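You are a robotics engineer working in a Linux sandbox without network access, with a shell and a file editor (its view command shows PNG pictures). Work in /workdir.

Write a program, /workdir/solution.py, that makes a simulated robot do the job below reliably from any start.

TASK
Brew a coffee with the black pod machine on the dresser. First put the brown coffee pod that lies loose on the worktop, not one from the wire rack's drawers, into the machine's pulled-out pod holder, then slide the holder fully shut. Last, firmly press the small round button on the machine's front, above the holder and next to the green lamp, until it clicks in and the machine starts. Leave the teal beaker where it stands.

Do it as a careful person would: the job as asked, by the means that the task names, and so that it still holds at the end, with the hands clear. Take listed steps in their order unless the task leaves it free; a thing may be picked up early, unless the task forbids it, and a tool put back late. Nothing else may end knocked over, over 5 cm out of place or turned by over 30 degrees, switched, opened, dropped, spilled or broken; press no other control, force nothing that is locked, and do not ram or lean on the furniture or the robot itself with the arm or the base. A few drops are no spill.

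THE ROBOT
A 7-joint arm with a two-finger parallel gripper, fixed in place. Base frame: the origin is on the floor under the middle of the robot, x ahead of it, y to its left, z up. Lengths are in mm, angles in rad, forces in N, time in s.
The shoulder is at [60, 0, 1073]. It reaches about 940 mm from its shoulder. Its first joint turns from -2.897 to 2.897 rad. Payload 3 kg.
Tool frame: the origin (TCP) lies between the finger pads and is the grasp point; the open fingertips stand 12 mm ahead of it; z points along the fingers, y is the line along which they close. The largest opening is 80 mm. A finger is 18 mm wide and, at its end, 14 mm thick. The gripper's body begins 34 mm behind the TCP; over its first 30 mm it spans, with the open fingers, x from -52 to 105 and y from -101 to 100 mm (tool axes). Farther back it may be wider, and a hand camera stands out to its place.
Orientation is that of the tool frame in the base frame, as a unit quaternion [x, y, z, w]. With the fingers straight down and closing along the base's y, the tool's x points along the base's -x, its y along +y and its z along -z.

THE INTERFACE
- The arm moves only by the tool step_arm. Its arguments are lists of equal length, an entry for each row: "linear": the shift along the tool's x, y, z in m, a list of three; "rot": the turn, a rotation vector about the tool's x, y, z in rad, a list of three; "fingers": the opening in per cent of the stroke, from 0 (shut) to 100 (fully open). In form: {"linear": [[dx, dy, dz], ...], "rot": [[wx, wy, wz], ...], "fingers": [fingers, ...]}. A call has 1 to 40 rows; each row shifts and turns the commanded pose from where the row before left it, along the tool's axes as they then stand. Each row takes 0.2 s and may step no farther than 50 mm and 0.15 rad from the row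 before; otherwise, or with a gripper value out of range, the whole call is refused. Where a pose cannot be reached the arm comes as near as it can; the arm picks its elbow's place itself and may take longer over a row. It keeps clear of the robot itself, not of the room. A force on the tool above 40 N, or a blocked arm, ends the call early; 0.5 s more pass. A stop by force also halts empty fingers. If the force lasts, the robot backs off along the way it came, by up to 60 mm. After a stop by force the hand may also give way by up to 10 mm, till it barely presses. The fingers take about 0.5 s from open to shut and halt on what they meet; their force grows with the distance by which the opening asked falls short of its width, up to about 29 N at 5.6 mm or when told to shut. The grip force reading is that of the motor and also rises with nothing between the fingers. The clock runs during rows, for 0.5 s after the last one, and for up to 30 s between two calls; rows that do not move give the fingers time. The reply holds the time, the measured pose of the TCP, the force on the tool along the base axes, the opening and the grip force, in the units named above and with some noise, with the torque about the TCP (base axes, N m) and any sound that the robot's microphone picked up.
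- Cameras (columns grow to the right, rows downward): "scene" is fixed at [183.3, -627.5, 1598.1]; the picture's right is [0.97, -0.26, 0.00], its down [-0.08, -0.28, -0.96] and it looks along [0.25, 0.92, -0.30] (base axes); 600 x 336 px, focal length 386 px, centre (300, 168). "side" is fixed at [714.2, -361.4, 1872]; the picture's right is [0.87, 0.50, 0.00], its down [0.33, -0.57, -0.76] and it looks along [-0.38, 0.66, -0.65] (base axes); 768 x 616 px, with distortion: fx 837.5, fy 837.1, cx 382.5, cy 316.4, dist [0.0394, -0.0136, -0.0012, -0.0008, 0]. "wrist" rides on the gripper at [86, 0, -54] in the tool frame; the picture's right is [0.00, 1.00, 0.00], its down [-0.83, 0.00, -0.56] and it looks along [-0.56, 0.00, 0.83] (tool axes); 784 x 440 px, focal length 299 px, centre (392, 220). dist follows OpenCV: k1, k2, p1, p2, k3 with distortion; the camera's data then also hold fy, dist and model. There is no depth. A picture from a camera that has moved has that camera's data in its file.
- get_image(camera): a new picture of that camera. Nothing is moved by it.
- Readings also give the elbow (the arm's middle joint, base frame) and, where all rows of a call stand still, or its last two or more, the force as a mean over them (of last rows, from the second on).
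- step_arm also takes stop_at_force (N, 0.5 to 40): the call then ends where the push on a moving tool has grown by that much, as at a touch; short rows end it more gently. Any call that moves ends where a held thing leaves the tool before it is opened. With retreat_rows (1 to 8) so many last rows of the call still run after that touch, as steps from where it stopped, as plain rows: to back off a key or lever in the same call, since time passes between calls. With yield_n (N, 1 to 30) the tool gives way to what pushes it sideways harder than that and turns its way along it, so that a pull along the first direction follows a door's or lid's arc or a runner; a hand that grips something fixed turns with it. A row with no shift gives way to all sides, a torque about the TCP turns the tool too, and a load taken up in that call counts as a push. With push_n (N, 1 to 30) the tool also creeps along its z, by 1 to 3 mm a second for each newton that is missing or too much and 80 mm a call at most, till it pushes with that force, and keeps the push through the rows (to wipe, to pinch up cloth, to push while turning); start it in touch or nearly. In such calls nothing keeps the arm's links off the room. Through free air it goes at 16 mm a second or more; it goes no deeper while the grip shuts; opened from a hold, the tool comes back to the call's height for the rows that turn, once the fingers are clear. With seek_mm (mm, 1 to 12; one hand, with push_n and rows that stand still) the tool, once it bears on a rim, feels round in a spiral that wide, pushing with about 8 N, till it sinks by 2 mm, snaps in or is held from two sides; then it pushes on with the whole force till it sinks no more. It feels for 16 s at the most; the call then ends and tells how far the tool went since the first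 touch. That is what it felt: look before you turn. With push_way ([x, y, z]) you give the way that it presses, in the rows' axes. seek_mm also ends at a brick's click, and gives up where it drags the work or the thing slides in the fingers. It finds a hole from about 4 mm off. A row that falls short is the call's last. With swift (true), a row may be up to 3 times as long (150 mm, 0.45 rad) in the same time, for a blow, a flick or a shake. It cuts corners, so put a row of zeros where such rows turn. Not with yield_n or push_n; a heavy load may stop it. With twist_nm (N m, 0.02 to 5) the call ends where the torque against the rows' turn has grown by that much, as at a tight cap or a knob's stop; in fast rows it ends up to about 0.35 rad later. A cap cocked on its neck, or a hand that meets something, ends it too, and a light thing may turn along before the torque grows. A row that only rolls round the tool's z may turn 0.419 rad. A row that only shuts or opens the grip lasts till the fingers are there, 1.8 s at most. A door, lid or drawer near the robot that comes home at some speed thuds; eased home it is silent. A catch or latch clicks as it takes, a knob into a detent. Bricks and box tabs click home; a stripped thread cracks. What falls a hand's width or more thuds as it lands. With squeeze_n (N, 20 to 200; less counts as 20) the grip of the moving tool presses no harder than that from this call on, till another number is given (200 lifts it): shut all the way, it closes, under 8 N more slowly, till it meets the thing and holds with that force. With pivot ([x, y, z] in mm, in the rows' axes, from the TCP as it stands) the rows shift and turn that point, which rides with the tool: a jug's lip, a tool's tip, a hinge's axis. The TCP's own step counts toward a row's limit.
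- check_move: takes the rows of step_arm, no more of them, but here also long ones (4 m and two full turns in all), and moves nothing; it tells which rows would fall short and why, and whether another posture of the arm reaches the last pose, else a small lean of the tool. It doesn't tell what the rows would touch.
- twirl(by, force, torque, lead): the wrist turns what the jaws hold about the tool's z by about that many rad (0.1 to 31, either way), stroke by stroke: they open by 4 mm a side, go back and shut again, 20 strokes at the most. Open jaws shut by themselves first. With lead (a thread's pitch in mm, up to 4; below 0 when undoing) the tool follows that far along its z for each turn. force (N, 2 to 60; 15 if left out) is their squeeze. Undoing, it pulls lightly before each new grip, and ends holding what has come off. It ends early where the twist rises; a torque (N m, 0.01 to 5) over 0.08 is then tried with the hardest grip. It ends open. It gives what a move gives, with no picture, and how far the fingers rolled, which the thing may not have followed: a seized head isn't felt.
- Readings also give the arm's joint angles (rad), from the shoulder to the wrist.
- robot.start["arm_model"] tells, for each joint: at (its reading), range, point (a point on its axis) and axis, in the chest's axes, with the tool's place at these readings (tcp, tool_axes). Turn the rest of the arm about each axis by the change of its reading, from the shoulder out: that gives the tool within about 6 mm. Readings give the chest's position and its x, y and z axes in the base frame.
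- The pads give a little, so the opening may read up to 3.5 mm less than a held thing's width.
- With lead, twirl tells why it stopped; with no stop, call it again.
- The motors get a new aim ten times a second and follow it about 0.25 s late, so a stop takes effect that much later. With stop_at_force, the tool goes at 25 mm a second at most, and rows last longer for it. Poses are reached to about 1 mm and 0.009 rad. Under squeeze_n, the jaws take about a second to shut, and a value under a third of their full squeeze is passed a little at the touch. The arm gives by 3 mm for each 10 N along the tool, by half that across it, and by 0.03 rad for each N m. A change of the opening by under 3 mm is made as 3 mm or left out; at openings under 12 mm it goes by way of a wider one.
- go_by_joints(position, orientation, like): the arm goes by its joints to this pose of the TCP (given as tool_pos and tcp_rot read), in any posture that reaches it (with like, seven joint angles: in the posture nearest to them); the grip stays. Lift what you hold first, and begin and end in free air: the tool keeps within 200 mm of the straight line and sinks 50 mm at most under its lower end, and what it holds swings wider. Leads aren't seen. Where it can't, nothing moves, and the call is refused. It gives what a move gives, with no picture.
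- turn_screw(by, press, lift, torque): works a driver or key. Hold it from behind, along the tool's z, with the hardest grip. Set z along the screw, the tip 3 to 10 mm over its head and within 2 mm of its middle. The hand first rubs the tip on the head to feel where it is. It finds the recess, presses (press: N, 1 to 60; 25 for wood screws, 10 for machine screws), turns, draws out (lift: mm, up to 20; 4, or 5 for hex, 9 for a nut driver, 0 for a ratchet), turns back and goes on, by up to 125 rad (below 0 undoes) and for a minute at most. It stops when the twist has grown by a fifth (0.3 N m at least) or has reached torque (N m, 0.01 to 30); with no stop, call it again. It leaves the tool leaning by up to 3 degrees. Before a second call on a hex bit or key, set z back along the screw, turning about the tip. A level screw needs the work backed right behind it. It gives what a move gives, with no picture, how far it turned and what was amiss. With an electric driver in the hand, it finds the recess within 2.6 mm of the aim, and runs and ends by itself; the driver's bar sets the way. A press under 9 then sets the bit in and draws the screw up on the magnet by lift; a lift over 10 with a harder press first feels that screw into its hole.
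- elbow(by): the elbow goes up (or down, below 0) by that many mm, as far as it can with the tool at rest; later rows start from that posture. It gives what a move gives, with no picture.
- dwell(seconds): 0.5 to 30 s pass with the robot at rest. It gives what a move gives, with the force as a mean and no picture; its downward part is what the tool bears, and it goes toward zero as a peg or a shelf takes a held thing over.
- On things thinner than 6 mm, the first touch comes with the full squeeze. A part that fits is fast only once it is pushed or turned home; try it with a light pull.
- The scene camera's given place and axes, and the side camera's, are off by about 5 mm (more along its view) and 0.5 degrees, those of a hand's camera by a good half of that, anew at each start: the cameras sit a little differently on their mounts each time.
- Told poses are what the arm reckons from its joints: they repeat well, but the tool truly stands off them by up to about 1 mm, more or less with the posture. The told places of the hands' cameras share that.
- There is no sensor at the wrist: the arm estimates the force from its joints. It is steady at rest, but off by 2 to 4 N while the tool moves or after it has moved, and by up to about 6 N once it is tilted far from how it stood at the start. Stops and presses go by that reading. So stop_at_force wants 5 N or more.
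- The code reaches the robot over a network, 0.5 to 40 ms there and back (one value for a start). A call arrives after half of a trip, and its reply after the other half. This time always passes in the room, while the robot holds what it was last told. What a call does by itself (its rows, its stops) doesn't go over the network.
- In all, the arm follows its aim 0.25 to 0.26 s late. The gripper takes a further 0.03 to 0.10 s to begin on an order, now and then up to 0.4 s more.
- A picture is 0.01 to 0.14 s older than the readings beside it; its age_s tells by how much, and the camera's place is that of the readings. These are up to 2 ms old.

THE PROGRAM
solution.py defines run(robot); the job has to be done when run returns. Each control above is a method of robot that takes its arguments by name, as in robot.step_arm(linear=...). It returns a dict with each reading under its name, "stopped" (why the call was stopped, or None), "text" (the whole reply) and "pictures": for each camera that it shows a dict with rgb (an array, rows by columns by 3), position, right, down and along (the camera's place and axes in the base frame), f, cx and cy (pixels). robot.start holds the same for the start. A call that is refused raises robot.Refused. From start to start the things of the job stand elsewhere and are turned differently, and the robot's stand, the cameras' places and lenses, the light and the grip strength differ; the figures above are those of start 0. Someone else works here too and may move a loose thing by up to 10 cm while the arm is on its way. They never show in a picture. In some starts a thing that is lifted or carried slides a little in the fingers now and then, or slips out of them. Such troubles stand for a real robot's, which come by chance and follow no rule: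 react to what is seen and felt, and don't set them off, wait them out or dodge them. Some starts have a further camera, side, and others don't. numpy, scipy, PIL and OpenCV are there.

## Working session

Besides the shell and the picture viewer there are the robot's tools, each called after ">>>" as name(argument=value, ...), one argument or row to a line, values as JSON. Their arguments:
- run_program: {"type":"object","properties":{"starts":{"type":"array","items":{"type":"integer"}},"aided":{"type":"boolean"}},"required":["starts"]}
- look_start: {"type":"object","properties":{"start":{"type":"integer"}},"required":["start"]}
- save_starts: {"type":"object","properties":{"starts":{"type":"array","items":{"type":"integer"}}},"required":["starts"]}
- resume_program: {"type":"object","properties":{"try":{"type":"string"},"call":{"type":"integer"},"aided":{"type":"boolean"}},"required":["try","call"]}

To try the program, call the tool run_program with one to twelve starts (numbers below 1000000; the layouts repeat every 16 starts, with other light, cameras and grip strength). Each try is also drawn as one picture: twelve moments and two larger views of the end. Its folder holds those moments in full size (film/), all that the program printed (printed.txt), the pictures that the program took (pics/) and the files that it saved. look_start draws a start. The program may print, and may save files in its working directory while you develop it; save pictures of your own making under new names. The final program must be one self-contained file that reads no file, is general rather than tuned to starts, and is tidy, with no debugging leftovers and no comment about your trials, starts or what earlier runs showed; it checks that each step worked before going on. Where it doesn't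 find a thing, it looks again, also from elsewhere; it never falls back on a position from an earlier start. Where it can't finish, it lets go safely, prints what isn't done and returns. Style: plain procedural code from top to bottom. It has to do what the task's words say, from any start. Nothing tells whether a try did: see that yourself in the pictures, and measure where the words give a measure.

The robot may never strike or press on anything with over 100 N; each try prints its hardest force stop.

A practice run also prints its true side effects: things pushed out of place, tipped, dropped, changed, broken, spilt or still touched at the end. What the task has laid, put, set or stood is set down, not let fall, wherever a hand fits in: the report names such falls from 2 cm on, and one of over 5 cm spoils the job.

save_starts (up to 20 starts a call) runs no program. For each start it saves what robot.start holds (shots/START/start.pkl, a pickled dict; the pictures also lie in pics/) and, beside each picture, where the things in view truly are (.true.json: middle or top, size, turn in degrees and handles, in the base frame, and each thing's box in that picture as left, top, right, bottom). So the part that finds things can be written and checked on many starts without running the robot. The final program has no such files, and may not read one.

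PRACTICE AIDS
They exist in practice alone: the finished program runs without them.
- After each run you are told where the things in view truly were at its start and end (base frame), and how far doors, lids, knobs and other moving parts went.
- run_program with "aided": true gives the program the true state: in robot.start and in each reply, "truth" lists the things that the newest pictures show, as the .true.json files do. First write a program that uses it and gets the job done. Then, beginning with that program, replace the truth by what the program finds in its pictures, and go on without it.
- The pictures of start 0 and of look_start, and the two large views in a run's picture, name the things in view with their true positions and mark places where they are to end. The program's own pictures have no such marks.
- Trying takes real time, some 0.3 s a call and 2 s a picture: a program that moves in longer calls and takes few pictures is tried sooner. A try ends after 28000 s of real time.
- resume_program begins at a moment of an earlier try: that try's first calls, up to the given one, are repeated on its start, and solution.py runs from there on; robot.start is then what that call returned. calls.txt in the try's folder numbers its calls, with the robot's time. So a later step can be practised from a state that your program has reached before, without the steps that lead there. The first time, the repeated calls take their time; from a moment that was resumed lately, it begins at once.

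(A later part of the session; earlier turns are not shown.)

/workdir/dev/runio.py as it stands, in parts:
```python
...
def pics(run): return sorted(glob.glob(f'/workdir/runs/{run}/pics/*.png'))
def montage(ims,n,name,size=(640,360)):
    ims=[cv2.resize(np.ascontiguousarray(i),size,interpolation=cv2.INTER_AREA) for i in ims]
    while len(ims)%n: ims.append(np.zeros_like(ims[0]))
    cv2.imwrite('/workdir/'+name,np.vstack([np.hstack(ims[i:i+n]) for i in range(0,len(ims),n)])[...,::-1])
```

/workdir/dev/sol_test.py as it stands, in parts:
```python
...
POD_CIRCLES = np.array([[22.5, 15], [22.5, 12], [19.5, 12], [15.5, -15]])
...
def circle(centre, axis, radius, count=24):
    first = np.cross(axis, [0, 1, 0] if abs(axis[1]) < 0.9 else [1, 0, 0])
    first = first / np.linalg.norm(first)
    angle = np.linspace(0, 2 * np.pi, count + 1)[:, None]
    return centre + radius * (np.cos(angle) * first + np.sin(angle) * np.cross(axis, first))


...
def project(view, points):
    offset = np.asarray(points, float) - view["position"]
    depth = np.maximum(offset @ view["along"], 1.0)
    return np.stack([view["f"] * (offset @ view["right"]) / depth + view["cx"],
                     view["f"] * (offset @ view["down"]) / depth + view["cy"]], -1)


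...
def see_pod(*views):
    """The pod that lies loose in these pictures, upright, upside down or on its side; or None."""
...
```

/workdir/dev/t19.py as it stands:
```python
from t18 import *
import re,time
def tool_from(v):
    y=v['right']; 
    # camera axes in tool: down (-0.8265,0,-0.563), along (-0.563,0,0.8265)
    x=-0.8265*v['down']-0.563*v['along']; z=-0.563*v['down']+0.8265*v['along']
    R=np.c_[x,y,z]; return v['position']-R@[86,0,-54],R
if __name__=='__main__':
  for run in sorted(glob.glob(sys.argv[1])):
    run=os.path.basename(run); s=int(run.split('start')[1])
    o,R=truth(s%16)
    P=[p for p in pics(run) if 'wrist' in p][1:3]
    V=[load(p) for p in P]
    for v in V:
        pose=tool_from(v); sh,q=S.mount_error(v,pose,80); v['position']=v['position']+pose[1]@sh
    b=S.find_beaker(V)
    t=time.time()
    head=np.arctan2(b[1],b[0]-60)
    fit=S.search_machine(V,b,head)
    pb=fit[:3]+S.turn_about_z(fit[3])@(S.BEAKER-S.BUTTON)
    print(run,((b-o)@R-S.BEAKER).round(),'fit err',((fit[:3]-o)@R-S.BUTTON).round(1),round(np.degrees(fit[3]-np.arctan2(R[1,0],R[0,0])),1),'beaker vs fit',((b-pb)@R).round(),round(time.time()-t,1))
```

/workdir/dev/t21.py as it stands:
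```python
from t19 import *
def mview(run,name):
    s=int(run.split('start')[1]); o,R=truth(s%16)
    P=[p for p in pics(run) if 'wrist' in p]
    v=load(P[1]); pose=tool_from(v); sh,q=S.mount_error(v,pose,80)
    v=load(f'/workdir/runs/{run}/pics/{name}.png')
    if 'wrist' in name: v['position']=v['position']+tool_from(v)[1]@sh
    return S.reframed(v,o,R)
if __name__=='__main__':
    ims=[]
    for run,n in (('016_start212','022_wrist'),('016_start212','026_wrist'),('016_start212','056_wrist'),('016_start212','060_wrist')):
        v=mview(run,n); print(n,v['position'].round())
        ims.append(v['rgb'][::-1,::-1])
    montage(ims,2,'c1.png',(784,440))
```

>>> run_program(
  starts=[224,226,230,233,237,238,228,231],
  aided=true,
)

```text
start 224: the program ran to its end; ended at 436 s after 384 calls; force stops 0; side effects: coffee pod h7 was dropped, not set down; picture: runs/017_start224/film.png
truly, at the start (base frame, mm): coffee pod middle [401.0, 282.0, 925.0], turned 118.0 degrees; coffee machine holder top [570.0, 103.0, 1256.0], turned -135.0 degrees; pod holder middle [561.0, 95.0, 1268.0], slid to 85.0 (shut 0.0, open 85.0); coffee button middle [620.0, 111.0, 1344.0], slid to -0.0 (shut 0.0, open 3.0); right china cupboard door middle [378.0, 528.0, 1627.0], turned to 0.0 degrees (shut 0.0, open 100.0); bowl middle [512.0, 556.0, 1394.0], turned -43.0 degrees; sherry glass middle [463.0, 542.0, 1701.0], turned -37.0 degrees
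truly, at the end (base frame, mm): coffee pod middle [567.0, 106.0, 1271.0], turned 150.0 degrees; coffee machine holder top [570.0, 103.0, 1256.0], turned -135.0 degrees; pod holder middle [561.0, 95.0, 1268.0], slid to 84.9 (shut 0.0, open 85.0); coffee button middle [620.0, 111.0, 1344.0], slid to -0.0 (shut 0.0, open 3.0); espresso beaker middle [629.0, 163.0, 1154.0], turned -135.0 degrees; pod coffee machine middle [707.0, 241.0, 1235.0], turned -45.0 degrees; mug middle [718.0, 308.0, 1536.0], turned -39.0 degrees; mug middle [814.0, 209.0, 1536.0], turned -48.0 degrees; coffee pod middle [608.0, 142.0, 1022.0], turned -135.0 degrees; coffee pod middle [658.0, 92.0, 1022.0], turned -135.0 degrees
truly, parts that move: pod holder slides from 0 (shut) to 85 (open) mm: 85 at the start, 84.9 to 85 on the way, 84.9 at the end; coffee button slides from 0 (shut) to 3 (open) mm: -0 at the start, -0 to -0 on the way, -0 at the end; right china cupboard door turns from 0 (shut) to 100 (open) degrees: 0 at the start, 0 to 0 on the way, 0 at the end; upper pod drawer slides from 0 (shut) to 200 (open) mm: 0 at the start, 0 to 0 on the way, 0 at the end; tea light drawer slides from 0 (shut) to 205 (open) mm: 0 at the start, 0 to 0 on the way, 0 at the end; lower pod drawer slides from 0 (shut) to 200 (open) mm: 0 at the start, 0 to 0 on the way, -0 at the end; battery drawer slides from 0 (shut) to 394 (open) mm: 0 at the start, 0 to 0 on the way, 0 at the end; clothes peg drawer slides from 0 (shut) to 205 (open) mm: 0 at the start, 0 to 0 on the way, 0 at the end
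0 3.3
DBG pod [ -96.1   98.8 -327.1] [-0.91  0.33  0.26] 1.14
DBG width 44.4
DBG put 330 75.0
DBG down [0.3 1.  1.3] 44.4
DBG found [  -8.8  330.5 -331. ] [0. 0. 1.] 0.92
DBG grip [ 0. 25. 25.  0.] 0 0.0
DBG pod [  -9.6  331.6 -331. ] [0. 0. 1.] 1.0
DBG width 44.4
DBG held [ -2.1   0.  -17.5] 4.3 0.74
DBG lowered [-1.1  0.4 48.7] 44.4
DBG seated [-0.12  4.    0.  ] 0.83
The coffee is brewing.




























































































































































































































































































































































































































































































































































































































































































































                                                                                                                                                                                                                                                                                                                                                                                                                                                                                                                                                                                                                                                                                                                                                                                                                                                                                                                                                                                                                                                                                                                                                                                                                                                                                                                                                        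                                                                                                END

start 226: the program ran to its end; ended at 192 s after 201 calls; force stops 0; side effects: coffee pod h7 on the floor; coffee pod h7 was dropped, not set down; picture: runs/017_start226/film.png
truly, at the start (base frame, mm): coffee pod middle [318.0, 722.0, 925.0], turned 69.0 degrees; coffee machine holder top [426.0, 320.0, 1256.0], turned 180.0 degrees; pod holder middle [414.0, 320.0, 1268.0], slid to 85.0 (shut 0.0, open 85.0); coffee button middle [467.0, 290.0, 1344.0], slid to -0.0 (shut 0.0, open 3.0)
truly, at the end (base frame, mm): coffee pod middle [54.0, 1223.0, 19.0], turned -49.0 degrees; coffee machine holder top [426.0, 320.0, 1256.0], turned 180.0 degrees; pod holder middle [414.0, 320.0, 1268.0], slid to 85.0 (shut 0.0, open 85.0); coffee button middle [467.0, 290.0, 1344.0], slid to -0.0 (shut 0.0, open 3.0); espresso beaker middle [510.0, 320.0, 1154.0], turned 180.0 degrees; pod coffee machine middle [620.0, 320.0, 1235.0], turned -90.0 degrees; coffee pod middle [480.0, 320.0, 1022.0], turned 180.0 degrees; coffee pod middle [480.0, 250.0, 1022.0], turned 180.0 degrees
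truly, parts that move: pod holder slides from 0 (shut) to 85 (open) mm: 85 at the start, 85 to 85 on the way, 85 at the end; coffee button slides from 0 (shut) to 3 (open) mm: -0 at the start, -0 to -0 on the way, -0 at the end; upper pod drawer slides from 0 (shut) to 200 (open) mm: 0 at the start, 0 to 0 on the way, 0 at the end; battery drawer slides from 0 (shut) to 394 (open) mm: 0 at the start, 0 to 0 on the way, 0 at the end; tea light drawer slides from 0 (shut) to 205 (open) mm: 0 at the start, 0 to 0 on the way, 0 at the end; clothes peg drawer slides from 0 (shut) to 205 (open) mm: 0 at the start, 0 to 0 on the way, 0 at the end; lower pod drawer slides from 0 (shut) to 200 (open) mm: 0 at the start, 0 to 0 on the way, 0 at the end; right china cupboard door turns from 0 (shut) to 100 (open) degrees: 0 at the start, 0 to 0 on the way, 0 at the end
travel failed [-170  600   70] True None [-189. -121.   71.]
DBG seated [13.4  2.   0. ] 0.09
DBG travel failed [-170  420   70] True None [-190. -120.   69.]
DBG travel failed [-170  300   70] True None [-190. -120.   69.]
DBG travel failed [-170  600   70] True None [-190. -120.   69.]
DBG seated [12.4  2.   0. ] 0.08
Not done: put the pod into the holder, shut the holder, start the machine




























































































































































































































































































































































































































































































































































































































































































































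                                                                                                                                                                                                                                                                                                                                                                                                                                                                                                                                                                                                                                                                                                                                                                                                                                                                                                                                                                                                                                                                                                                                                                                                                                                                                                                                                                                                                                                        END

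start 230: the program ran to its end; ended at 63 s after 60 calls; force stops 0; side effects: coffee pod h7 on the floor; picture: runs/017_start230/film.png
truly, at the start (base frame, mm): coffee pod middle [640.0, 179.0, 925.0], turned 30.0 degrees; coffee machine holder top [457.0, -75.0, 1256.0], turned 135.0 degrees; pod holder middle [448.0, -66.0, 1268.0], slid to 85.0 (shut 0.0, open 85.0); coffee button middle [465.0, -126.0, 1344.0], slid to -0.0 (shut 0.0, open 3.0); mug middle [562.0, -319.0, 1536.0], turned -138.0 degrees; mug middle [466.0, -418.0, 1536.0], turned -131.0 degrees; pod coffee machine middle [594.0, -212.0, 1235.0], turned -135.0 degrees; mug middle [662.0, -223.0, 1536.0], turned -129.0 degrees; espresso beaker middle [516.0, -134.0, 1154.0], turned 135.0 degrees; teacup cupboard door middle [513.0, -251.0, 1824.0], turned to 0.0 degrees (shut 0.0, open 100.0); mug middle [565.0, -318.0, 1766.0], turned -134.0 degrees; mug middle [464.0, -420.0, 1766.0], turned -131.0 degrees
truly, at the end (base frame, mm): coffee machine holder top [457.0, -75.0, 1256.0], turned 135.0 degrees; pod holder middle [448.0, -66.0, 1268.0], slid to 85.0 (shut 0.0, open 85.0); coffee button middle [465.0, -126.0, 1344.0], slid to -0.0 (shut 0.0, open 3.0); espresso beaker middle [516.0, -134.0, 1154.0], turned 135.0 degrees; pod coffee machine middle [594.0, -212.0, 1235.0], turned -135.0 degrees; mug middle [662.0, -223.0, 1536.0], turned -129.0 degrees; mug middle [562.0, -319.0, 1536.0], turned -138.0 degrees; coffee pod middle [495.0, -113.0, 1022.0], turned 135.0 degrees; coffee pod middle [445.0, -163.0, 1022.0], turned 135.0 degrees
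truly, parts that move: pod holder slides from 0 (shut) to 85 (open) mm: 85 at the start, 85 to 85 on the way, 85 at the end; coffee button slides from 0 (shut) to 3 (open) mm: -0 at the start, -0 to -0 on the way, -0 at the end; teacup cupboard door turns from 0 (shut) to 100 (open) degrees: 0 at the start, 0 to 0 on the way, 0 at the end; upper pod drawer slides from 0 (shut) to 200 (open) mm: 0 at the start, 0 to 0 on the way, 0 at the end; tea light drawer slides from 0 (shut) to 205 (open) mm: 0 at the start, 0 to 0 on the way, 0 at the end; battery drawer slides from 0 (shut) to 394 (open) mm: 0 at the start, 0 to 0 on the way, 0 at the end; right china cupboard door turns from 0 (shut) to 100 (open) degrees: 0 at the start, 0 to 0 on the way, 0 at the end
1.0
DBG grip [30. 25. 25.  0.] 0 0.0
DBG pod [ -48.3  308.8 -331. ] [0. 0. 1.] 1.01
DBG width 44.4
DROP -28 70 430 [(array([ -567.,   666., -1240.]), 180)]
DBG travel failed [-170  420   70] True None [-191. -121.   71.]
DBG travel failed [-170  600   70] True None [-169.  300.   70.]
DBG seated [14.72  2.    0.  ] 0.09
Not done: put the pod into the holder, shut the holder, start the machine




























































































































































































































































































































































































































































































































































































































































































































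                                                                                                                                                                                                                                                                                                                                                                                                                                                                                                                                                                                                                                                                                                                                                                                                                                                                                                                                                                                                                                                                                                                                                                                                                                                                                                                                                                                                                                                        END

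start 233: the program ran to its end; ended at 169 s after 156 calls; force stops 0; side effects: coffee pod h7 on the floor; picture: runs/017_start233/film.png
truly, at the start (base frame, mm): coffee pod middle [781.0, -238.0, 925.0], turned 70.0 degrees; coffee machine holder top [528.0, -499.0, 1256.0], turned 135.0 degrees; pod holder middle [519.0, -490.0, 1268.0], slid to 85.0 (shut 0.0, open 85.0); coffee button middle [536.0, -550.0, 1344.0], slid to -0.0 (shut 0.0, open 3.0)
truly, at the end (base frame, mm): coffee pod middle [772.0, -126.0, 15.0], turned -24.0 degrees; coffee machine holder top [528.0, -499.0, 1256.0], turned 135.0 degrees; pod holder middle [519.0, -490.0, 1268.0], slid to 85.0 (shut 0.0, open 85.0); coffee button middle [536.0, -550.0, 1344.0], slid to -0.0 (shut 0.0, open 3.0); espresso beaker middle [587.0, -559.0, 1154.0], turned 135.0 degrees; pod coffee machine middle [665.0, -636.0, 1235.0], turned -135.0 degrees; mug middle [732.0, -648.0, 1536.0], turned -129.0 degrees; mug middle [633.0, -743.0, 1536.0], turned -138.0 degrees; coffee pod middle [566.0, -537.0, 1022.0], turned 135.0 degrees; coffee pod middle [516.0, -587.0, 1022.0], turned 135.0 degrees
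truly, parts that move: pod holder slides from 0 (shut) to 85 (open) mm: 85 at the start, 85 to 85 on the way, 85 at the end; coffee button slides from 0 (shut) to 3 (open) mm: -0 at the start, -0 to -0 on the way, -0 at the end; upper pod drawer slides from 0 (shut) to 200 (open) mm: 0 at the start, 0 to 0 on the way, 0 at the end; tea light drawer slides from 0 (shut) to 205 (open) mm: 0 at the start, 0 to 0 on the way, -0 at the end; battery drawer slides from 0 (shut) to 394 (open) mm: 0 at the start, 0 to 0 on the way, 0 at the end; clothes peg drawer slides from 0 (shut) to 205 (open) mm: 0 at the start, 0 to 0 on the way, 0 at the end; lower pod drawer slides from 0 (shut) to 200 (open) mm: 0 at the start, 0 to 0 on the way, 0 at the end
BG width 44.5
DBG put 400 120.0
DBG travel failed [ -11.  401. -270.] False stopped in row 13: the held thing left the tool; the commanded pose is now the measured one [ -28.  406. -274.]
DBG down [-16.2   4.5  40.6] 0.0
DBG travel failed [-170  600   70] True None [-170.  300.   71.]
DBG seated [12.89  1.    0.  ] 0.08
Not done: put the pod into the holder, shut the holder, start the machine




























































































































































































































































































































































































































































































































































































































































































































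                                                                                                                                                                                                                                                                                                                                                                                                                                                                                                                                                                                                                                                                                                                                                                                                                                                                                                                                                                                                                                                                                                                                                                                                                                                                                                                                                                                                                                                        END

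start 237: the program ran to its end; ended at 1002 s after 1312 calls; force stops 0; side effects: coffee pod h7 was dropped, not set down; picture: runs/017_start237/film.png
truly, at the start (base frame, mm): coffee pod middle [765.0, 288.0, 925.0], turned -28.0 degrees; coffee machine holder top [528.0, -75.0, 1256.0], turned 135.0 degrees; pod holder middle [519.0, -66.0, 1268.0], slid to 85.0 (shut 0.0, open 85.0); coffee button middle [536.0, -126.0, 1344.0], slid to -0.0 (shut 0.0, open 3.0)
truly, at the end (base frame, mm): coffee pod middle [791.0, 198.0, 929.0], turned 105.0 degrees; coffee machine holder top [529.0, -76.0, 1256.0], turned 135.0 degrees; pod holder middle [520.0, -67.0, 1268.0], slid to 83.4 (shut 0.0, open 85.0); coffee button middle [536.0, -126.0, 1344.0], slid to -0.0 (shut 0.0, open 3.0); espresso beaker middle [587.0, -134.0, 1154.0], turned 135.0 degrees; pod coffee machine middle [665.0, -212.0, 1235.0], turned -135.0 degrees; coffee pod middle [566.0, -113.0, 1022.0], turned 135.0 degrees; coffee pod middle [516.0, -163.0, 1022.0], turned 135.0 degrees
truly, parts that move: pod holder slides from 0 (shut) to 85 (open) mm: 85 at the start, 83.4 to 85 on the way, 83.4 at the end; coffee button slides from 0 (shut) to 3 (open) mm: -0 at the start, -0 to -0 on the way, -0 at the end; upper pod drawer slides from 0 (shut) to 200 (open) mm: 0 at the start, 0 to 0 on the way, 0 at the end; battery drawer slides from 0 (shut) to 394 (open) mm: 0 at the start, 0 to 0 on the way, 0 at the end; tea light drawer slides from 0 (shut) to 205 (open) mm: 0 at the start, 0 to 0 on the way, 0 at the end; clothes peg drawer slides from 0 (shut) to 205 (open) mm: 0 at the start, 0 to 0 on the way, 0 at the end; lower pod drawer slides from 0 (shut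) to 200 (open) mm: 0 at the start, 0 to 0 on the way, -0 at the end; right china cupboard door turns from 0 (shut) to 100 (open) degrees: 0 at the start, 0 to 0 on the way, 0 at the end
 pod [  -2.4  383.4 -327.1] [ 0.92 -0.31  0.26] 0.62
DBG grip [-19.   0.  25.  50.] 0 7.3
DBG pod [  -4.3  377.8 -327.1] [0.35 0.9  0.26] 0.65
DBG grip [69.  0. 25. 50.] 0 7.2
DBG pod [  -2.1  383.1 -327.1] [ 0.92 -0.28  0.26] 0.62
DBG grip [-17.   0.  25.  50.] 0 7.3
DBG pod [  -4.3  378.1 -327.1] [0.35 0.9  0.26] 0.63
Not done: put the pod into the holder, shut the holder, start the machine




























































































































































































































































































































































































































































































































































































































































































































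                                                                                                                                                                                                                                                                                                                                                                                                                                                                                                                                                                                                                                                                                                                                                                                                                                                                                                                                                                                                                                                                                                                                                                                                                                                                                                                                                                                                                                                        END

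start 238: the program ran to its end; ended at 504 s after 703 calls; force stops 0; side effects: coffee pod h7 was dropped, not set down; picture: runs/017_start238/film.png
truly, at the start (base frame, mm): coffee pod middle [673.0, -486.0, 925.0], turned 102.0 degrees; coffee machine holder top [370.0, -476.0, 1256.0], turned 90.0 degrees; pod holder middle [370.0, -463.0, 1268.0], slid to 85.0 (shut 0.0, open 85.0); coffee button middle [340.0, -517.0, 1344.0], slid to -0.0 (shut 0.0, open 3.0)
truly, at the end (base frame, mm): coffee pod middle [375.0, -478.0, 1271.0], turned 46.0 degrees; coffee machine holder top [370.0, -476.0, 1256.0], turned 90.0 degrees; pod holder middle [370.0, -463.0, 1268.0], slid to 84.9 (shut 0.0, open 85.0); coffee button middle [340.0, -517.0, 1344.0], slid to -0.0 (shut 0.0, open 3.0); espresso beaker middle [370.0, -560.0, 1154.0], turned 90.0 degrees; pod coffee machine middle [370.0, -670.0, 1235.0], turned -180.0 degrees; mug middle [410.0, -726.0, 1536.0], turned -174.0 degrees; mug middle [272.0, -723.0, 1536.0], turned 177.0 degrees; coffee pod middle [370.0, -530.0, 1022.0], turned 90.0 degrees; coffee pod middle [300.0, -530.0, 1022.0], turned 90.0 degrees
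truly, parts that move: pod holder slides from 0 (shut) to 85 (open) mm: 85 at the start, 84.9 to 85 on the way, 84.9 at the end; coffee button slides from 0 (shut) to 3 (open) mm: -0 at the start, -0 to -0 on the way, -0 at the end; upper pod drawer slides from 0 (shut) to 200 (open) mm: 0 at the start, 0 to 0 on the way, 0 at the end; tea light drawer slides from 0 (shut) to 205 (open) mm: 0 at the start, 0 to 0 on the way, 0 at the end; battery drawer slides from 0 (shut) to 394 (open) mm: 0 at the start, 0 to 0 on the way, 0 at the end; lower pod drawer slides from 0 (shut) to 200 (open) mm: 0 at the start, 0 to 0 on the way, 0 at the end; clothes peg drawer slides from 0 (shut) to 205 (open) mm: 0 at the start, 0 to 0 on the way, 0 at the end
5.  0.] 0 0.0
DBG pod [   2.3  360.3 -331. ] [0. 0. 1.] 1.02
DBG width 44.3
DROP 20 300 300 [(array([  11.,  315., -329.]), 0)]
DBG found [   9.7  311.6 -331. ] [0. 0. 1.] 0.89
DBG grip [30. 25. 25.  0.] 0 0.1
DBG pod [  10.8  314.6 -331. ] [0. 0. 1.] 1.02
DBG width 44.3
DBG held [ -1.4   0.  -18.2] 2.9 0.74
DBG lowered [-2.3  0.3 49.5] 44.3
DBG seated [2.7 5.  0. ] 0.9
The coffee is brewing.




























































































































































































































































































































































































































































































































































































































































































































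                                                                                                                                                                                                                                                                                                                                                                                                                                                                                                                                                                                                                                                                                                                                                                                                                                                                                                                                                                                                                                                                                                                                                                                                                                                                                                                                                                                                                                                        END

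start 228: the program ran to its end; ended at 614 s after 511 calls; force stops 0; side effects: coffee pod h7 on the floor; coffee pod h7 was dropped, not set down; picture: runs/017_start228/film.png
truly, at the start (base frame, mm): coffee pod middle [419.0, 368.0, 925.0], turned 162.0 degrees; coffee machine holder top [711.0, 174.0, 1256.0], turned -135.0 degrees; pod holder middle [703.0, 165.0, 1268.0], slid to 85.0 (shut 0.0, open 85.0); coffee button middle [762.0, 182.0, 1344.0], slid to -0.0 (shut 0.0, open 3.0)
truly, at the end (base frame, mm): coffee machine holder top [711.0, 174.0, 1256.0], turned -135.0 degrees; pod holder middle [703.0, 165.0, 1268.0], slid to 85.0 (shut 0.0, open 85.0); coffee button middle [762.0, 182.0, 1344.0], slid to -0.0 (shut 0.0, open 3.0); espresso beaker middle [771.0, 233.0, 1154.0], turned -135.0 degrees; pod coffee machine middle [849.0, 311.0, 1235.0], turned -45.0 degrees; mug middle [860.0, 379.0, 1536.0], turned -39.0 degrees; mug middle [956.0, 279.0, 1536.0], turned -48.0 degrees; coffee pod middle [750.0, 212.0, 1022.0], turned -135.0 degrees; coffee pod middle [799.0, 163.0, 1022.0], turned -135.0 degrees
truly, parts that move: pod holder slides from 0 (shut) to 85 (open) mm: 85 at the start, 85 to 85 on the way, 85 at the end; coffee button slides from 0 (shut) to 3 (open) mm: -0 at the start, -0 to -0 on the way, -0 at the end; right china cupboard door turns from 0 (shut) to 100 (open) degrees: 0 at the start, 0 to 0 on the way, 0 at the end; upper pod drawer slides from 0 (shut) to 200 (open) mm: 0 at the start, 0 to 0 on the way, 0 at the end; tea light drawer slides from 0 (shut) to 205 (open) mm: 0 at the start, 0 to 0 on the way, 0 at the end; battery drawer slides from 0 (shut) to 394 (open) mm: 0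 at the start, 0 to 0 on the way, 0 at the end; clothes peg drawer slides from 0 (shut) to 205 (open) mm: 0 at the start, 0 to 0 on the way, 0 at the end; lower pod drawer slides from 0 (shut) to 200 (open) mm: 0 at the start, 0 to 0 on the way, 0 at the end
[ 0.5  -0.83  0.26] 0.96
DBG width 44.4
DBG put 330 75.0
DBG down [-0.4 -0.   0.7] 44.4
DBG found [  -7.   333.7 -331. ] [0. 0. 1.] 0.9
DBG grip [ 0. 25. 25.  0.] 0 0.0
DBG pod [  -8.   333.6 -331. ] [0. 0. 1.] 0.95
DBG width 44.4
DROP -28 70 430 []
DBG seated [11.49  1.    0.  ] 0.02
DBG seated [11.49  1.    0.  ] 0.01
Not done: put the pod into the holder, shut the holder, start the machine




























































































































































































































































































































































































































































































































































































































































































































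                                                                                                                                                                                                                                                                                                                                                                                                                                                                                                                                                                                                                                                                                                                                                                                                                                                                                                                                                                                                                                                                                                                                                                                                                                                                                                                                                                                                                                                        END

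start 231: the program ran to its end; ended at 516 s after 415 calls; force stops 0; side effects: coffee pod h7 was dropped, not set down; picture: runs/017_start231/film.png
truly, at the start (base frame, mm): coffee pod middle [658.0, 83.0, 925.0], turned 46.0 degrees; coffee machine holder top [626.0, -280.0, 1256.0], turned 180.0 degrees; pod holder middle [613.0, -280.0, 1268.0], slid to 85.0 (shut 0.0, open 85.0); coffee button middle [667.0, -310.0, 1344.0], slid to -0.0 (shut 0.0, open 3.0)
truly, at the end (base frame, mm): coffee pod middle [623.0, -275.0, 1271.0], turned -112.0 degrees; coffee machine holder top [626.0, -280.0, 1256.0], turned 180.0 degrees; pod holder middle [614.0, -280.0, 1268.0], slid to 84.8 (shut 0.0, open 85.0); coffee button middle [667.0, -310.0, 1344.0], slid to -0.0 (shut 0.0, open 3.0); espresso beaker middle [710.0, -280.0, 1154.0], turned 180.0 degrees; pod coffee machine middle [820.0, -280.0, 1235.0], turned -90.0 degrees; mug middle [876.0, -240.0, 1536.0], turned -84.0 degrees; mug middle [873.0, -379.0, 1536.0], turned -93.0 degrees; coffee pod middle [680.0, -280.0, 1022.0], turned 180.0 degrees; coffee pod middle [680.0, -350.0, 1022.0], turned 180.0 degrees
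truly, parts that move: pod holder slides from 0 (shut) to 85 (open) mm: 85 at the start, 84.8 to 85 on the way, 84.8 at the end; coffee button slides from 0 (shut) to 3 (open) mm: -0 at the start, -0 to -0 on the way, -0 at the end; upper pod drawer slides from 0 (shut) to 200 (open) mm: 0 at the start, 0 to 0 on the way, 0 at the end; tea light drawer slides from 0 (shut) to 205 (open) mm: 0 at the start, 0 to 0 on the way, -0 at the end; battery drawer slides from 0 (shut) to 394 (open) mm: 0 at the start, 0 to 0 on the way, 0 at the end; clothes peg drawer slides from 0 (shut) to 205 (open) mm: 0 at the start, 0 to 0 on the way, 0 at the end; lower pod drawer slides from 0 (shut) to 200 (open) mm: 0 at the start, 0 to 0 on the way, 0 at the end; right china cupboard door turns from 0 (shut) to 100 (open) degrees: 0 at the start, 0 to 0 on the way, 0 at the end
9
DBG pod [ -16.1  313.1 -327.1] [-0.72 -0.64  0.26] 1.21
DBG width 44.5
DBG put 330 75.0
DBG down [-0.2  0.2  2.3] 44.5
DBG found [ -12.3  325.4 -331. ] [0. 0. 1.] 0.84
DBG grip [ 0. 25. 25.  0.] 0 0.0
DBG pod [ -10.8  330.9 -331. ] [0. 0. 1.] 1.03
DBG width 44.5
DBG held [ -2.8   0.  -17.7] 5.0 0.75
DBG lowered [-1.3  0.3 49.1] 44.5
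DBG seated [-2.49  5.    0.  ] 0.82
The coffee is brewing.




























































































































































































































































































































































































































































































































































































































































































































                                                                                                                                                                                                                                                                                                                                                                                                                                                                                                                                                                                                                                                                                                                                                                                                                                                                                                                                                                                                                                                                                                                                                                                                                                                                                                                                                                                                                                                        END
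```

```bash
cd /workdir && r=$(ls -d runs/* | tail -1 | cut -c1-8); for d in ${r}_*; do echo "== $d"; grep -E "DROP|grip|stopped|failed|ended|Not done|brewing|seated" $d/printed.txt | sed 's/\[(array(//; s/DBG //; s/  */ /g' | cut -c1-90 | uniq -c | sed 's/^ *1 //' | grep -v "25. 25. 0.\] 0" | head -24; done
```

```text
== runs/017_start224
DROP 110 420 160 [ 107., 416., -330.]), 0)]
DROP 110 420 160 [ 92., 484., -330.]), 180)]
grip [ 10. 25. -48. 107.] 0 10.5
grip [ 91. 25. -48. 2.] 0 4.6
grip [ 76. 25. -48. 2.] 0 4.3
DROP 110 260 160 [ 56., 220., -330.]), 180)]
grip [263. 0. 25. 90.] 0 23.6
grip [-90. 12. -48. 120.] 10 15.4
grip [ 46. -15. 25. 35.] 0 6.2
travel failed [-170 170 70] True None [ -16. 326. -253.]
travel failed [-190 -120 70] True None [ -16. 326. -253.]
travel failed [-170 420 70] True None [ -16. 326. -253.]
travel failed [-170 300 70] True None [ -16. 326. -253.]
DROP 20 300 430 [ 9., 337., -326.]), 75)]
grip [287. 25. -48. 2.] 0 4.5
DROP -28 70 430 [ -95., 99., -326.]), 75)]
grip [339. 25. -48. 2.] 0 3.3
seated [-0.12 4. 0. ] 0.83
The coffee is brewing.
== runs/017_start226
DROP 20 300 200 [ 36., 280., -331.]), 0)]
DROP 20 300 300 [ -31., 236., -331.]), 180)]
grip [ 1. 25. 25. 75.] 0 8.7
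grip [ 0. 25. -48. 107.] 0 11.0
grip [143. 0. -48. 27.] 0 6.8
travel failed [ 20 300 84] True None [ 20. 301. -271.]
DROP -28 110 430 [ -454., 784., -1237.]), 75)]
travel failed [-170 420 70] True None [-189. -121. 71.]
travel failed [-170 300 70] True None [-189. -121. 71.]
travel failed [-170 600 70] True None [-189. -121. 71.]
seated [13.4 2. 0. ] 0.09
travel failed [-170 420 70] True None [-190. -120. 69.]
travel failed [-170 300 70] True None [-190. -120. 69.]
travel failed [-170 600 70] True None [-190. -120. 69.]
seated [12.4 2. 0. ] 0.08
Not done: put the pod into the holder, shut the holder, start the machine
== runs/017_start228
DROP 20 300 300 [ 47., 200., -331.]), 180)]
grip [-50. 25. -48. 107.] 0 13.3
grip [ 70. 25. -48. 2.] 0 4.4
DROP 20 300 430 [ 41., 228., -331.]), 180)]
grip [140. -60. 25. 95.] 0 12.2
grip [328. 25. -48. 8.] 0 5.4
grip [140. -60. 25. 95.] 0 12.2
grip [324. 25. -48. 2.] 0 3.7
grip [140. -60. 25. 95.] 0 12.2
grip [328. 25. -48. 8.] 0 5.4
grip [140. -60. 25. 95.] 0 12.2
grip [327. 25. -48. 8.] 0 5.4
grip [140. -60. 25. 95.] 0 12.2
grip [323. 25. -48. 2.] 0 3.7
grip [140. -60. 25. 95.] 0 12.2
grip [323. 25. -48. 2.] 0 3.7
grip [140. -60. 25. 95.] 0 12.2
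grip [323. 25. -48. 2.] 0 3.7
grip [140. -60. 25. 95.] 0 12.2
grip [321. 25. -48. 2.] 0 3.7
grip [140. -60. 25. 95.] 0 12.2
grip [321. 25. -48. 2.] 0 3.7
grip [140. -60. 25. 95.] 0 12.2
grip [328. 25. -48. 8.] 0 5.4
== runs/017_start230
DROP -28 70 430 [ -567., 666., -1240.]), 180)]
travel failed [-170 420 70] True None [-191. -121. 71.]
travel failed [-170 600 70] True None [-169. 300. 70.]
seated [14.72 2. 0. ] 0.09
Not done: put the pod into the holder, shut the holder, start the machine
== runs/017_start231
DROP 110 420 160 [ 101., 351., -330.]), 180)]
grip [189. -60. -48. 87.] 0 12.5
grip [-160. -60. 12. 3.] 0 6.1
grip [186. -60. -48. 87.] 10 16.9
grip [189. -60. 25. 90.] 0 27.7
grip [147. -60. -48. 87.] 10 15.1
grip [163. -60. 25. 90.] 0 25.1
grip [183. -60. -48. 87.] 10 18.9
grip [ 0. 25. -48. 107.] 0 11.8
grip [100. 12. -48. 15.] 0 5.7
DROP -28 70 430 [ -60., 62., -326.]), 75)]
grip [ 14. 25. -48. 2.] 0 3.6
DROP 20 300 430 [ 19., 304., -330.]), 0)]
DROP 20 300 430 [ 18., 341., -326.]), 75)]
grip [ 90. -48. 25. 2.] 0 5.1
DROP 20 300 430 [ 25., 253., -326.]), 75)]
grip [-89. 0. 25. 50.] 0 10.2
grip [ 44. 25. -48. 2.] 0 3.9
seated [-2.49 5. 0. ] 0.82
The coffee is brewing.
== runs/017_start233
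DROP 20 300 300 [ 52., 454., -330.]), 180)]
grip [ 10. 25. -48. 107.] 0 10.6
grip [70. 0. 25. 50.] 0 7.5
grip [301. 25. -48. 2.] 0 4.4
grip [317. 25. -48. 2.] 0 4.1
travel failed [ -11. 401. -270.] False stopped in row 13: the held thing left the tool; th
travel failed [-170 600 70] True None [-170. 300. 71.]
seated [12.89 1. 0. ] 0.08
Not done: put the pod into the holder, shut the holder, start the machine
== runs/017_start237
travel failed [ 110 260 -200] True None [ -87. 423. -268.]
travel failed [ 110 260 -186] True None [ -87. 423. -268.]
DROP 110 260 160 [ -61., 438., -325.]), 75)]
grip [299. 0. -48. 27.] 0 6.5
grip [24. 0. 25. 50.] 0 6.6
travel failed [ -49. 442. -221.] True None [ -62. 449. -277.]
grip [297. -15. -48. 42.] 0 7.6
grip [26. 25. 25. 75.] 0 8.4
grip [300. 0. -48. 27.] 0 6.5
DROP -28 110 430 [ -82., 102., -325.]), 75)]
grip [116. -48. 25. 2.] 0 4.7
DROP 20 300 300 [ 27., 244., -329.]), 180)]
grip [169. -60. -48. 87.] 0 14.0
grip [130. -60. 25. 95.] 0 11.5
grip [81. 0. 25. 50.] 0 9.9
grip [274. 0. -48. 27.] 0 6.9
DROP -28 70 430 [ -73., 73., -325.]), 75)]
grip [351. 25. -48. 2.] 0 3.7
DROP 20 300 200 [ -6., 377., -329.]), 180)]
grip [199. 12. -48. 15.] 0 7.0
grip [ 30. 25. -48. 107.] 0 10.5
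grip [70. 0. 25. 50.] 0 7.2
grip [339. 25. -48. 2.] 0 4.0
grip [66. 0. 25. 50.] 0 7.1
== runs/017_start238
travel failed [ 20 300 84] True None [ 20. 300. -271.]
travel failed [-28 70 84] True None [ 20. 300. -271.]
DROP -28 70 430 [ 17., 297., -329.]), 0)]
travel failed [ 20 300 84] True None [ 20. 300. -272.]
travel failed [-28 70 84] True None [ 20. 300. -272.]
DROP -28 70 430 [ 23., 309., -329.]), 0)]
travel failed [ 20 300 84] True None [ 20. 300. -271.]
travel failed [-28 70 84] True None [ 20. 300. -271.]
DROP -28 70 430 [ 27., 266., -325.]), 75)]
grip [16. 0. 25. 90.] 0 19.8
grip [ 66. 25. -48. 2.] 0 3.8
travel failed [ -12. 330. -269.] False stopped in row 11: the held thing left the tool; th
grip [29. 12. 25. 62.] 0 7.8
grip [271. -15. -48. 42.] 0 8.0
DROP 20 300 300 [ 10., 391., -329.]), 180)]
grip [ 30. 25. -48. 107.] 0 10.5
grip [83. 25. 25. 75.] 0 9.2
grip [270. -32. -48. 59.] 0 9.2
grip [67. 25. 25. 75.] 0 8.9
grip [279. -32. -48. 59.] 0 9.0
DROP 20 300 300 [ 11., 315., -329.]), 0)]
seated [2.7 5. 0. ] 0.9
The coffee is brewing.
```

```bash
cd /workdir && ls runs/017_start237/pics | tail -8; ls runs/017_start237/pics | grep -c true; tail -n 730 runs/017_start237/printed.txt | grep -v '^ *$' | head -3; grep -n "DROP" runs/017_start237/printed.txt | tail -1; awk '/DROP 20 300 200/{f=1} f' runs/017_start237/printed.txt | head -30 | cut -c1-100; awk '/DROP 20 300 430/{f=1} f' runs/017_start228/printed.txt | head -12 | cut -c1-100
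```

```text
977_wrist.json
977_wrist.png
989_wrist.json
989_wrist.png
992_wrist.json
992_wrist.png
997_wrist.json
997_wrist.png
0
DBG grip [-17.   0.  25.  50.] 0 7.3
DBG pod [  -4.2  377.9 -327.1] [0.35 0.9  0.26] 0.63
DBG found [  -3.1  377.5 -327.1] [0.31 0.92 0.26] 0.62
82:DROP 20 300 200 [(array([  -6.,  377., -329.]), 180)]
DROP 20 300 200 [(array([  -6.,  377., -329.]), 180)]
DBG found [ -12.3  366.1 -327.1] [0.92 0.31 0.26] 0.62
DBG grip [199.  12. -48.  15.] 0 7.0
DBG pod [  -7.  375. -331.] [ 0.  0. -1.] 0.82
DBG grip [ 30.  25. -48. 107.] 0 10.5
DBG pod [  -6.3  374.9 -331. ] [ 0.  0. -1.] 0.74
DBG width 41.0
DBG put 400 -105.0
DBG down [0.4 0.2 1. ] 41.0
DBG found [  -3.3  378.6 -327.1] [0.33 0.91 0.26] 0.62
DBG grip [70.  0. 25. 50.] 0 7.2
DBG pod [  -2.9  383.3 -327.1] [-0.9   0.35  0.26] 0.61
DBG grip [339.  25. -48.   2.] 0 4.0
DBG pod [  -4.3  377.7 -327.1] [0.4  0.88 0.26] 0.68
DBG grip [66.  0. 25. 50.] 0 7.1
DBG pod [  -2.4  383.3 -327.1] [ 0.92 -0.29  0.26] 0.63
DBG grip [-17.   0.  25.  50.] 0 7.3
DBG pod [  -4.1  377.8 -327.1] [0.37 0.89 0.26] 0.63
DBG grip [67.  0. 25. 50.] 0 7.1
DBG pod [  -2.3  383.3 -327.1] [ 0.92 -0.31  0.26] 0.63
DBG grip [-19.   0.  25.  50.] 0 7.3
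DBG pod [  -4.1  378.4 -327.1] [0.35 0.9  0.26] 0.65
DBG found [  -3.1  378.2 -327.1] [0.31 0.92 0.26] 0.6
DBG grip [71.  0. 25. 50.] 0 7.2
DBG pod [  -2.8  383.7 -327.1] [-0.89  0.37  0.26] 0.62
DBG grip [337.  25. -48.   2.] 0 4.1
DBG pod [  -4.4  377.8 -327.1] [0.4  0.88 0.26] 0.7
DBG grip [66.  0. 25. 50.] 0 7.1
DBG pod [  -2.1  383.6 -327.1] [ 0.9  -0.35  0.26] 0.63
DBG grip [-21.   0.  25.  50.] 0 7.4
DROP 20 300 430 [(array([  41.,  228., -331.]), 180)]
DBG found [  42.3  227.9 -331. ] [ 0.  0. -1.] 0.71
DBG grip [140. -60.  25.  95.] 0 12.2
DBG pod [  38.3  230.  -327.1] [-0.74  0.62  0.26] 0.62
DBG grip [328.  25. -48.   8.] 0 5.4
DBG pod [  40.9  227.9 -331. ] [ 0.  0. -1.] 0.73
DBG grip [140. -60.  25.  95.] 0 12.2
DBG pod [  38.9  229.5 -327.1] [-0.78  0.56  0.26] 0.62
DBG grip [324.  25. -48.   2.] 0 3.7
DBG pod [  41.  228. -331.] [ 0.  0. -1.] 0.73
DBG grip [140. -60.  25.  95.] 0 12.2
DBG pod [  38.7  229.8 -327.1] [-0.74  0.62  0.26] 0.64
```

```bash
cd /workdir/dev && cat > t24.py <<'EOF'
from t21 import *
import sol_test as T
def crop(v,c,pod=None):
    z=(c-v['position'])@v['along']/v['f']/0.35
    corner=150-z*T.project(v,c)
    im=cv2.warpAffine(v['rgb'],np.c_[z*np.eye(2),corner],(300,300),flags=cv2.INTER_CUBIC)
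    if pod is not None:
        for r,h in T.POD_CIRCLES[[0,3]]:
            p=T.project(v,T.circle(pod.centre+h*pod.axis,pod.axis,r))*z+corner
            cv2.polylines(im,[np.round(p*16).astype(np.int32)],False,(0,255,0),1,cv2.LINE_AA,4)
    return im[::-1,::-1]
if __name__=='__main__':
    run=sys.argv[1]
    names=[os.path.basename(p)[:-4] for p in sorted(pics(run),key=lambda p:int(os.path.basename(p).split('_')[0])) if 'wrist' in p]
    names=eval('names'+sys.argv[2])
    ims=[];V=[]
    for n in names:
        v=mview(run,n); pose=tool_from(v); v['finger_row']=int(T.project(v,pose[0]+pose[1]@[14,0,14])[1])
        pod=T.see_pod(v); V.append(v)
        print(n,v['position'].round(),None if pod is None else (pod.centre.round(),pod.axis.round(2),pod.match.round(2)))
        if pod is not None: ims.append(crop(v,pod.centre,pod))
    pod=T.see_pod(*V); print('joint',pod.centre.round(),pod.axis.round(2),pod.match.round(2))
    ims+= [crop(v,pod.centre,pod) for v in V]
    montage(ims,len(names),'c1.png',(300,300))
EOF
python3 t24.py 017_start237 '[-4:]'
```

```text
1355_wrist [ -33.  304. -169.] (array([  -7.,  376., -327.]), array([0.31, 0.92, 0.26]), np.float64(0.59))
1358_wrist [ -34.  304. -227.] (array([  -6.,  380., -327.]), array([0.33, 0.91, 0.26]), np.float64(0.68))
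1362_wrist [ -80.  402. -168.] (array([  -9.,  377., -327.]), array([0.35, 0.9 , 0.26]), np.float64(0.59))
1365_wrist [ -79.  401. -228.] (array([ -10.,  378., -327.]), array([0.4 , 0.88, 0.26]), np.float64(0.6))
joint [  -8.  377. -327.] [0.35 0.9  0.26] 0.59
```

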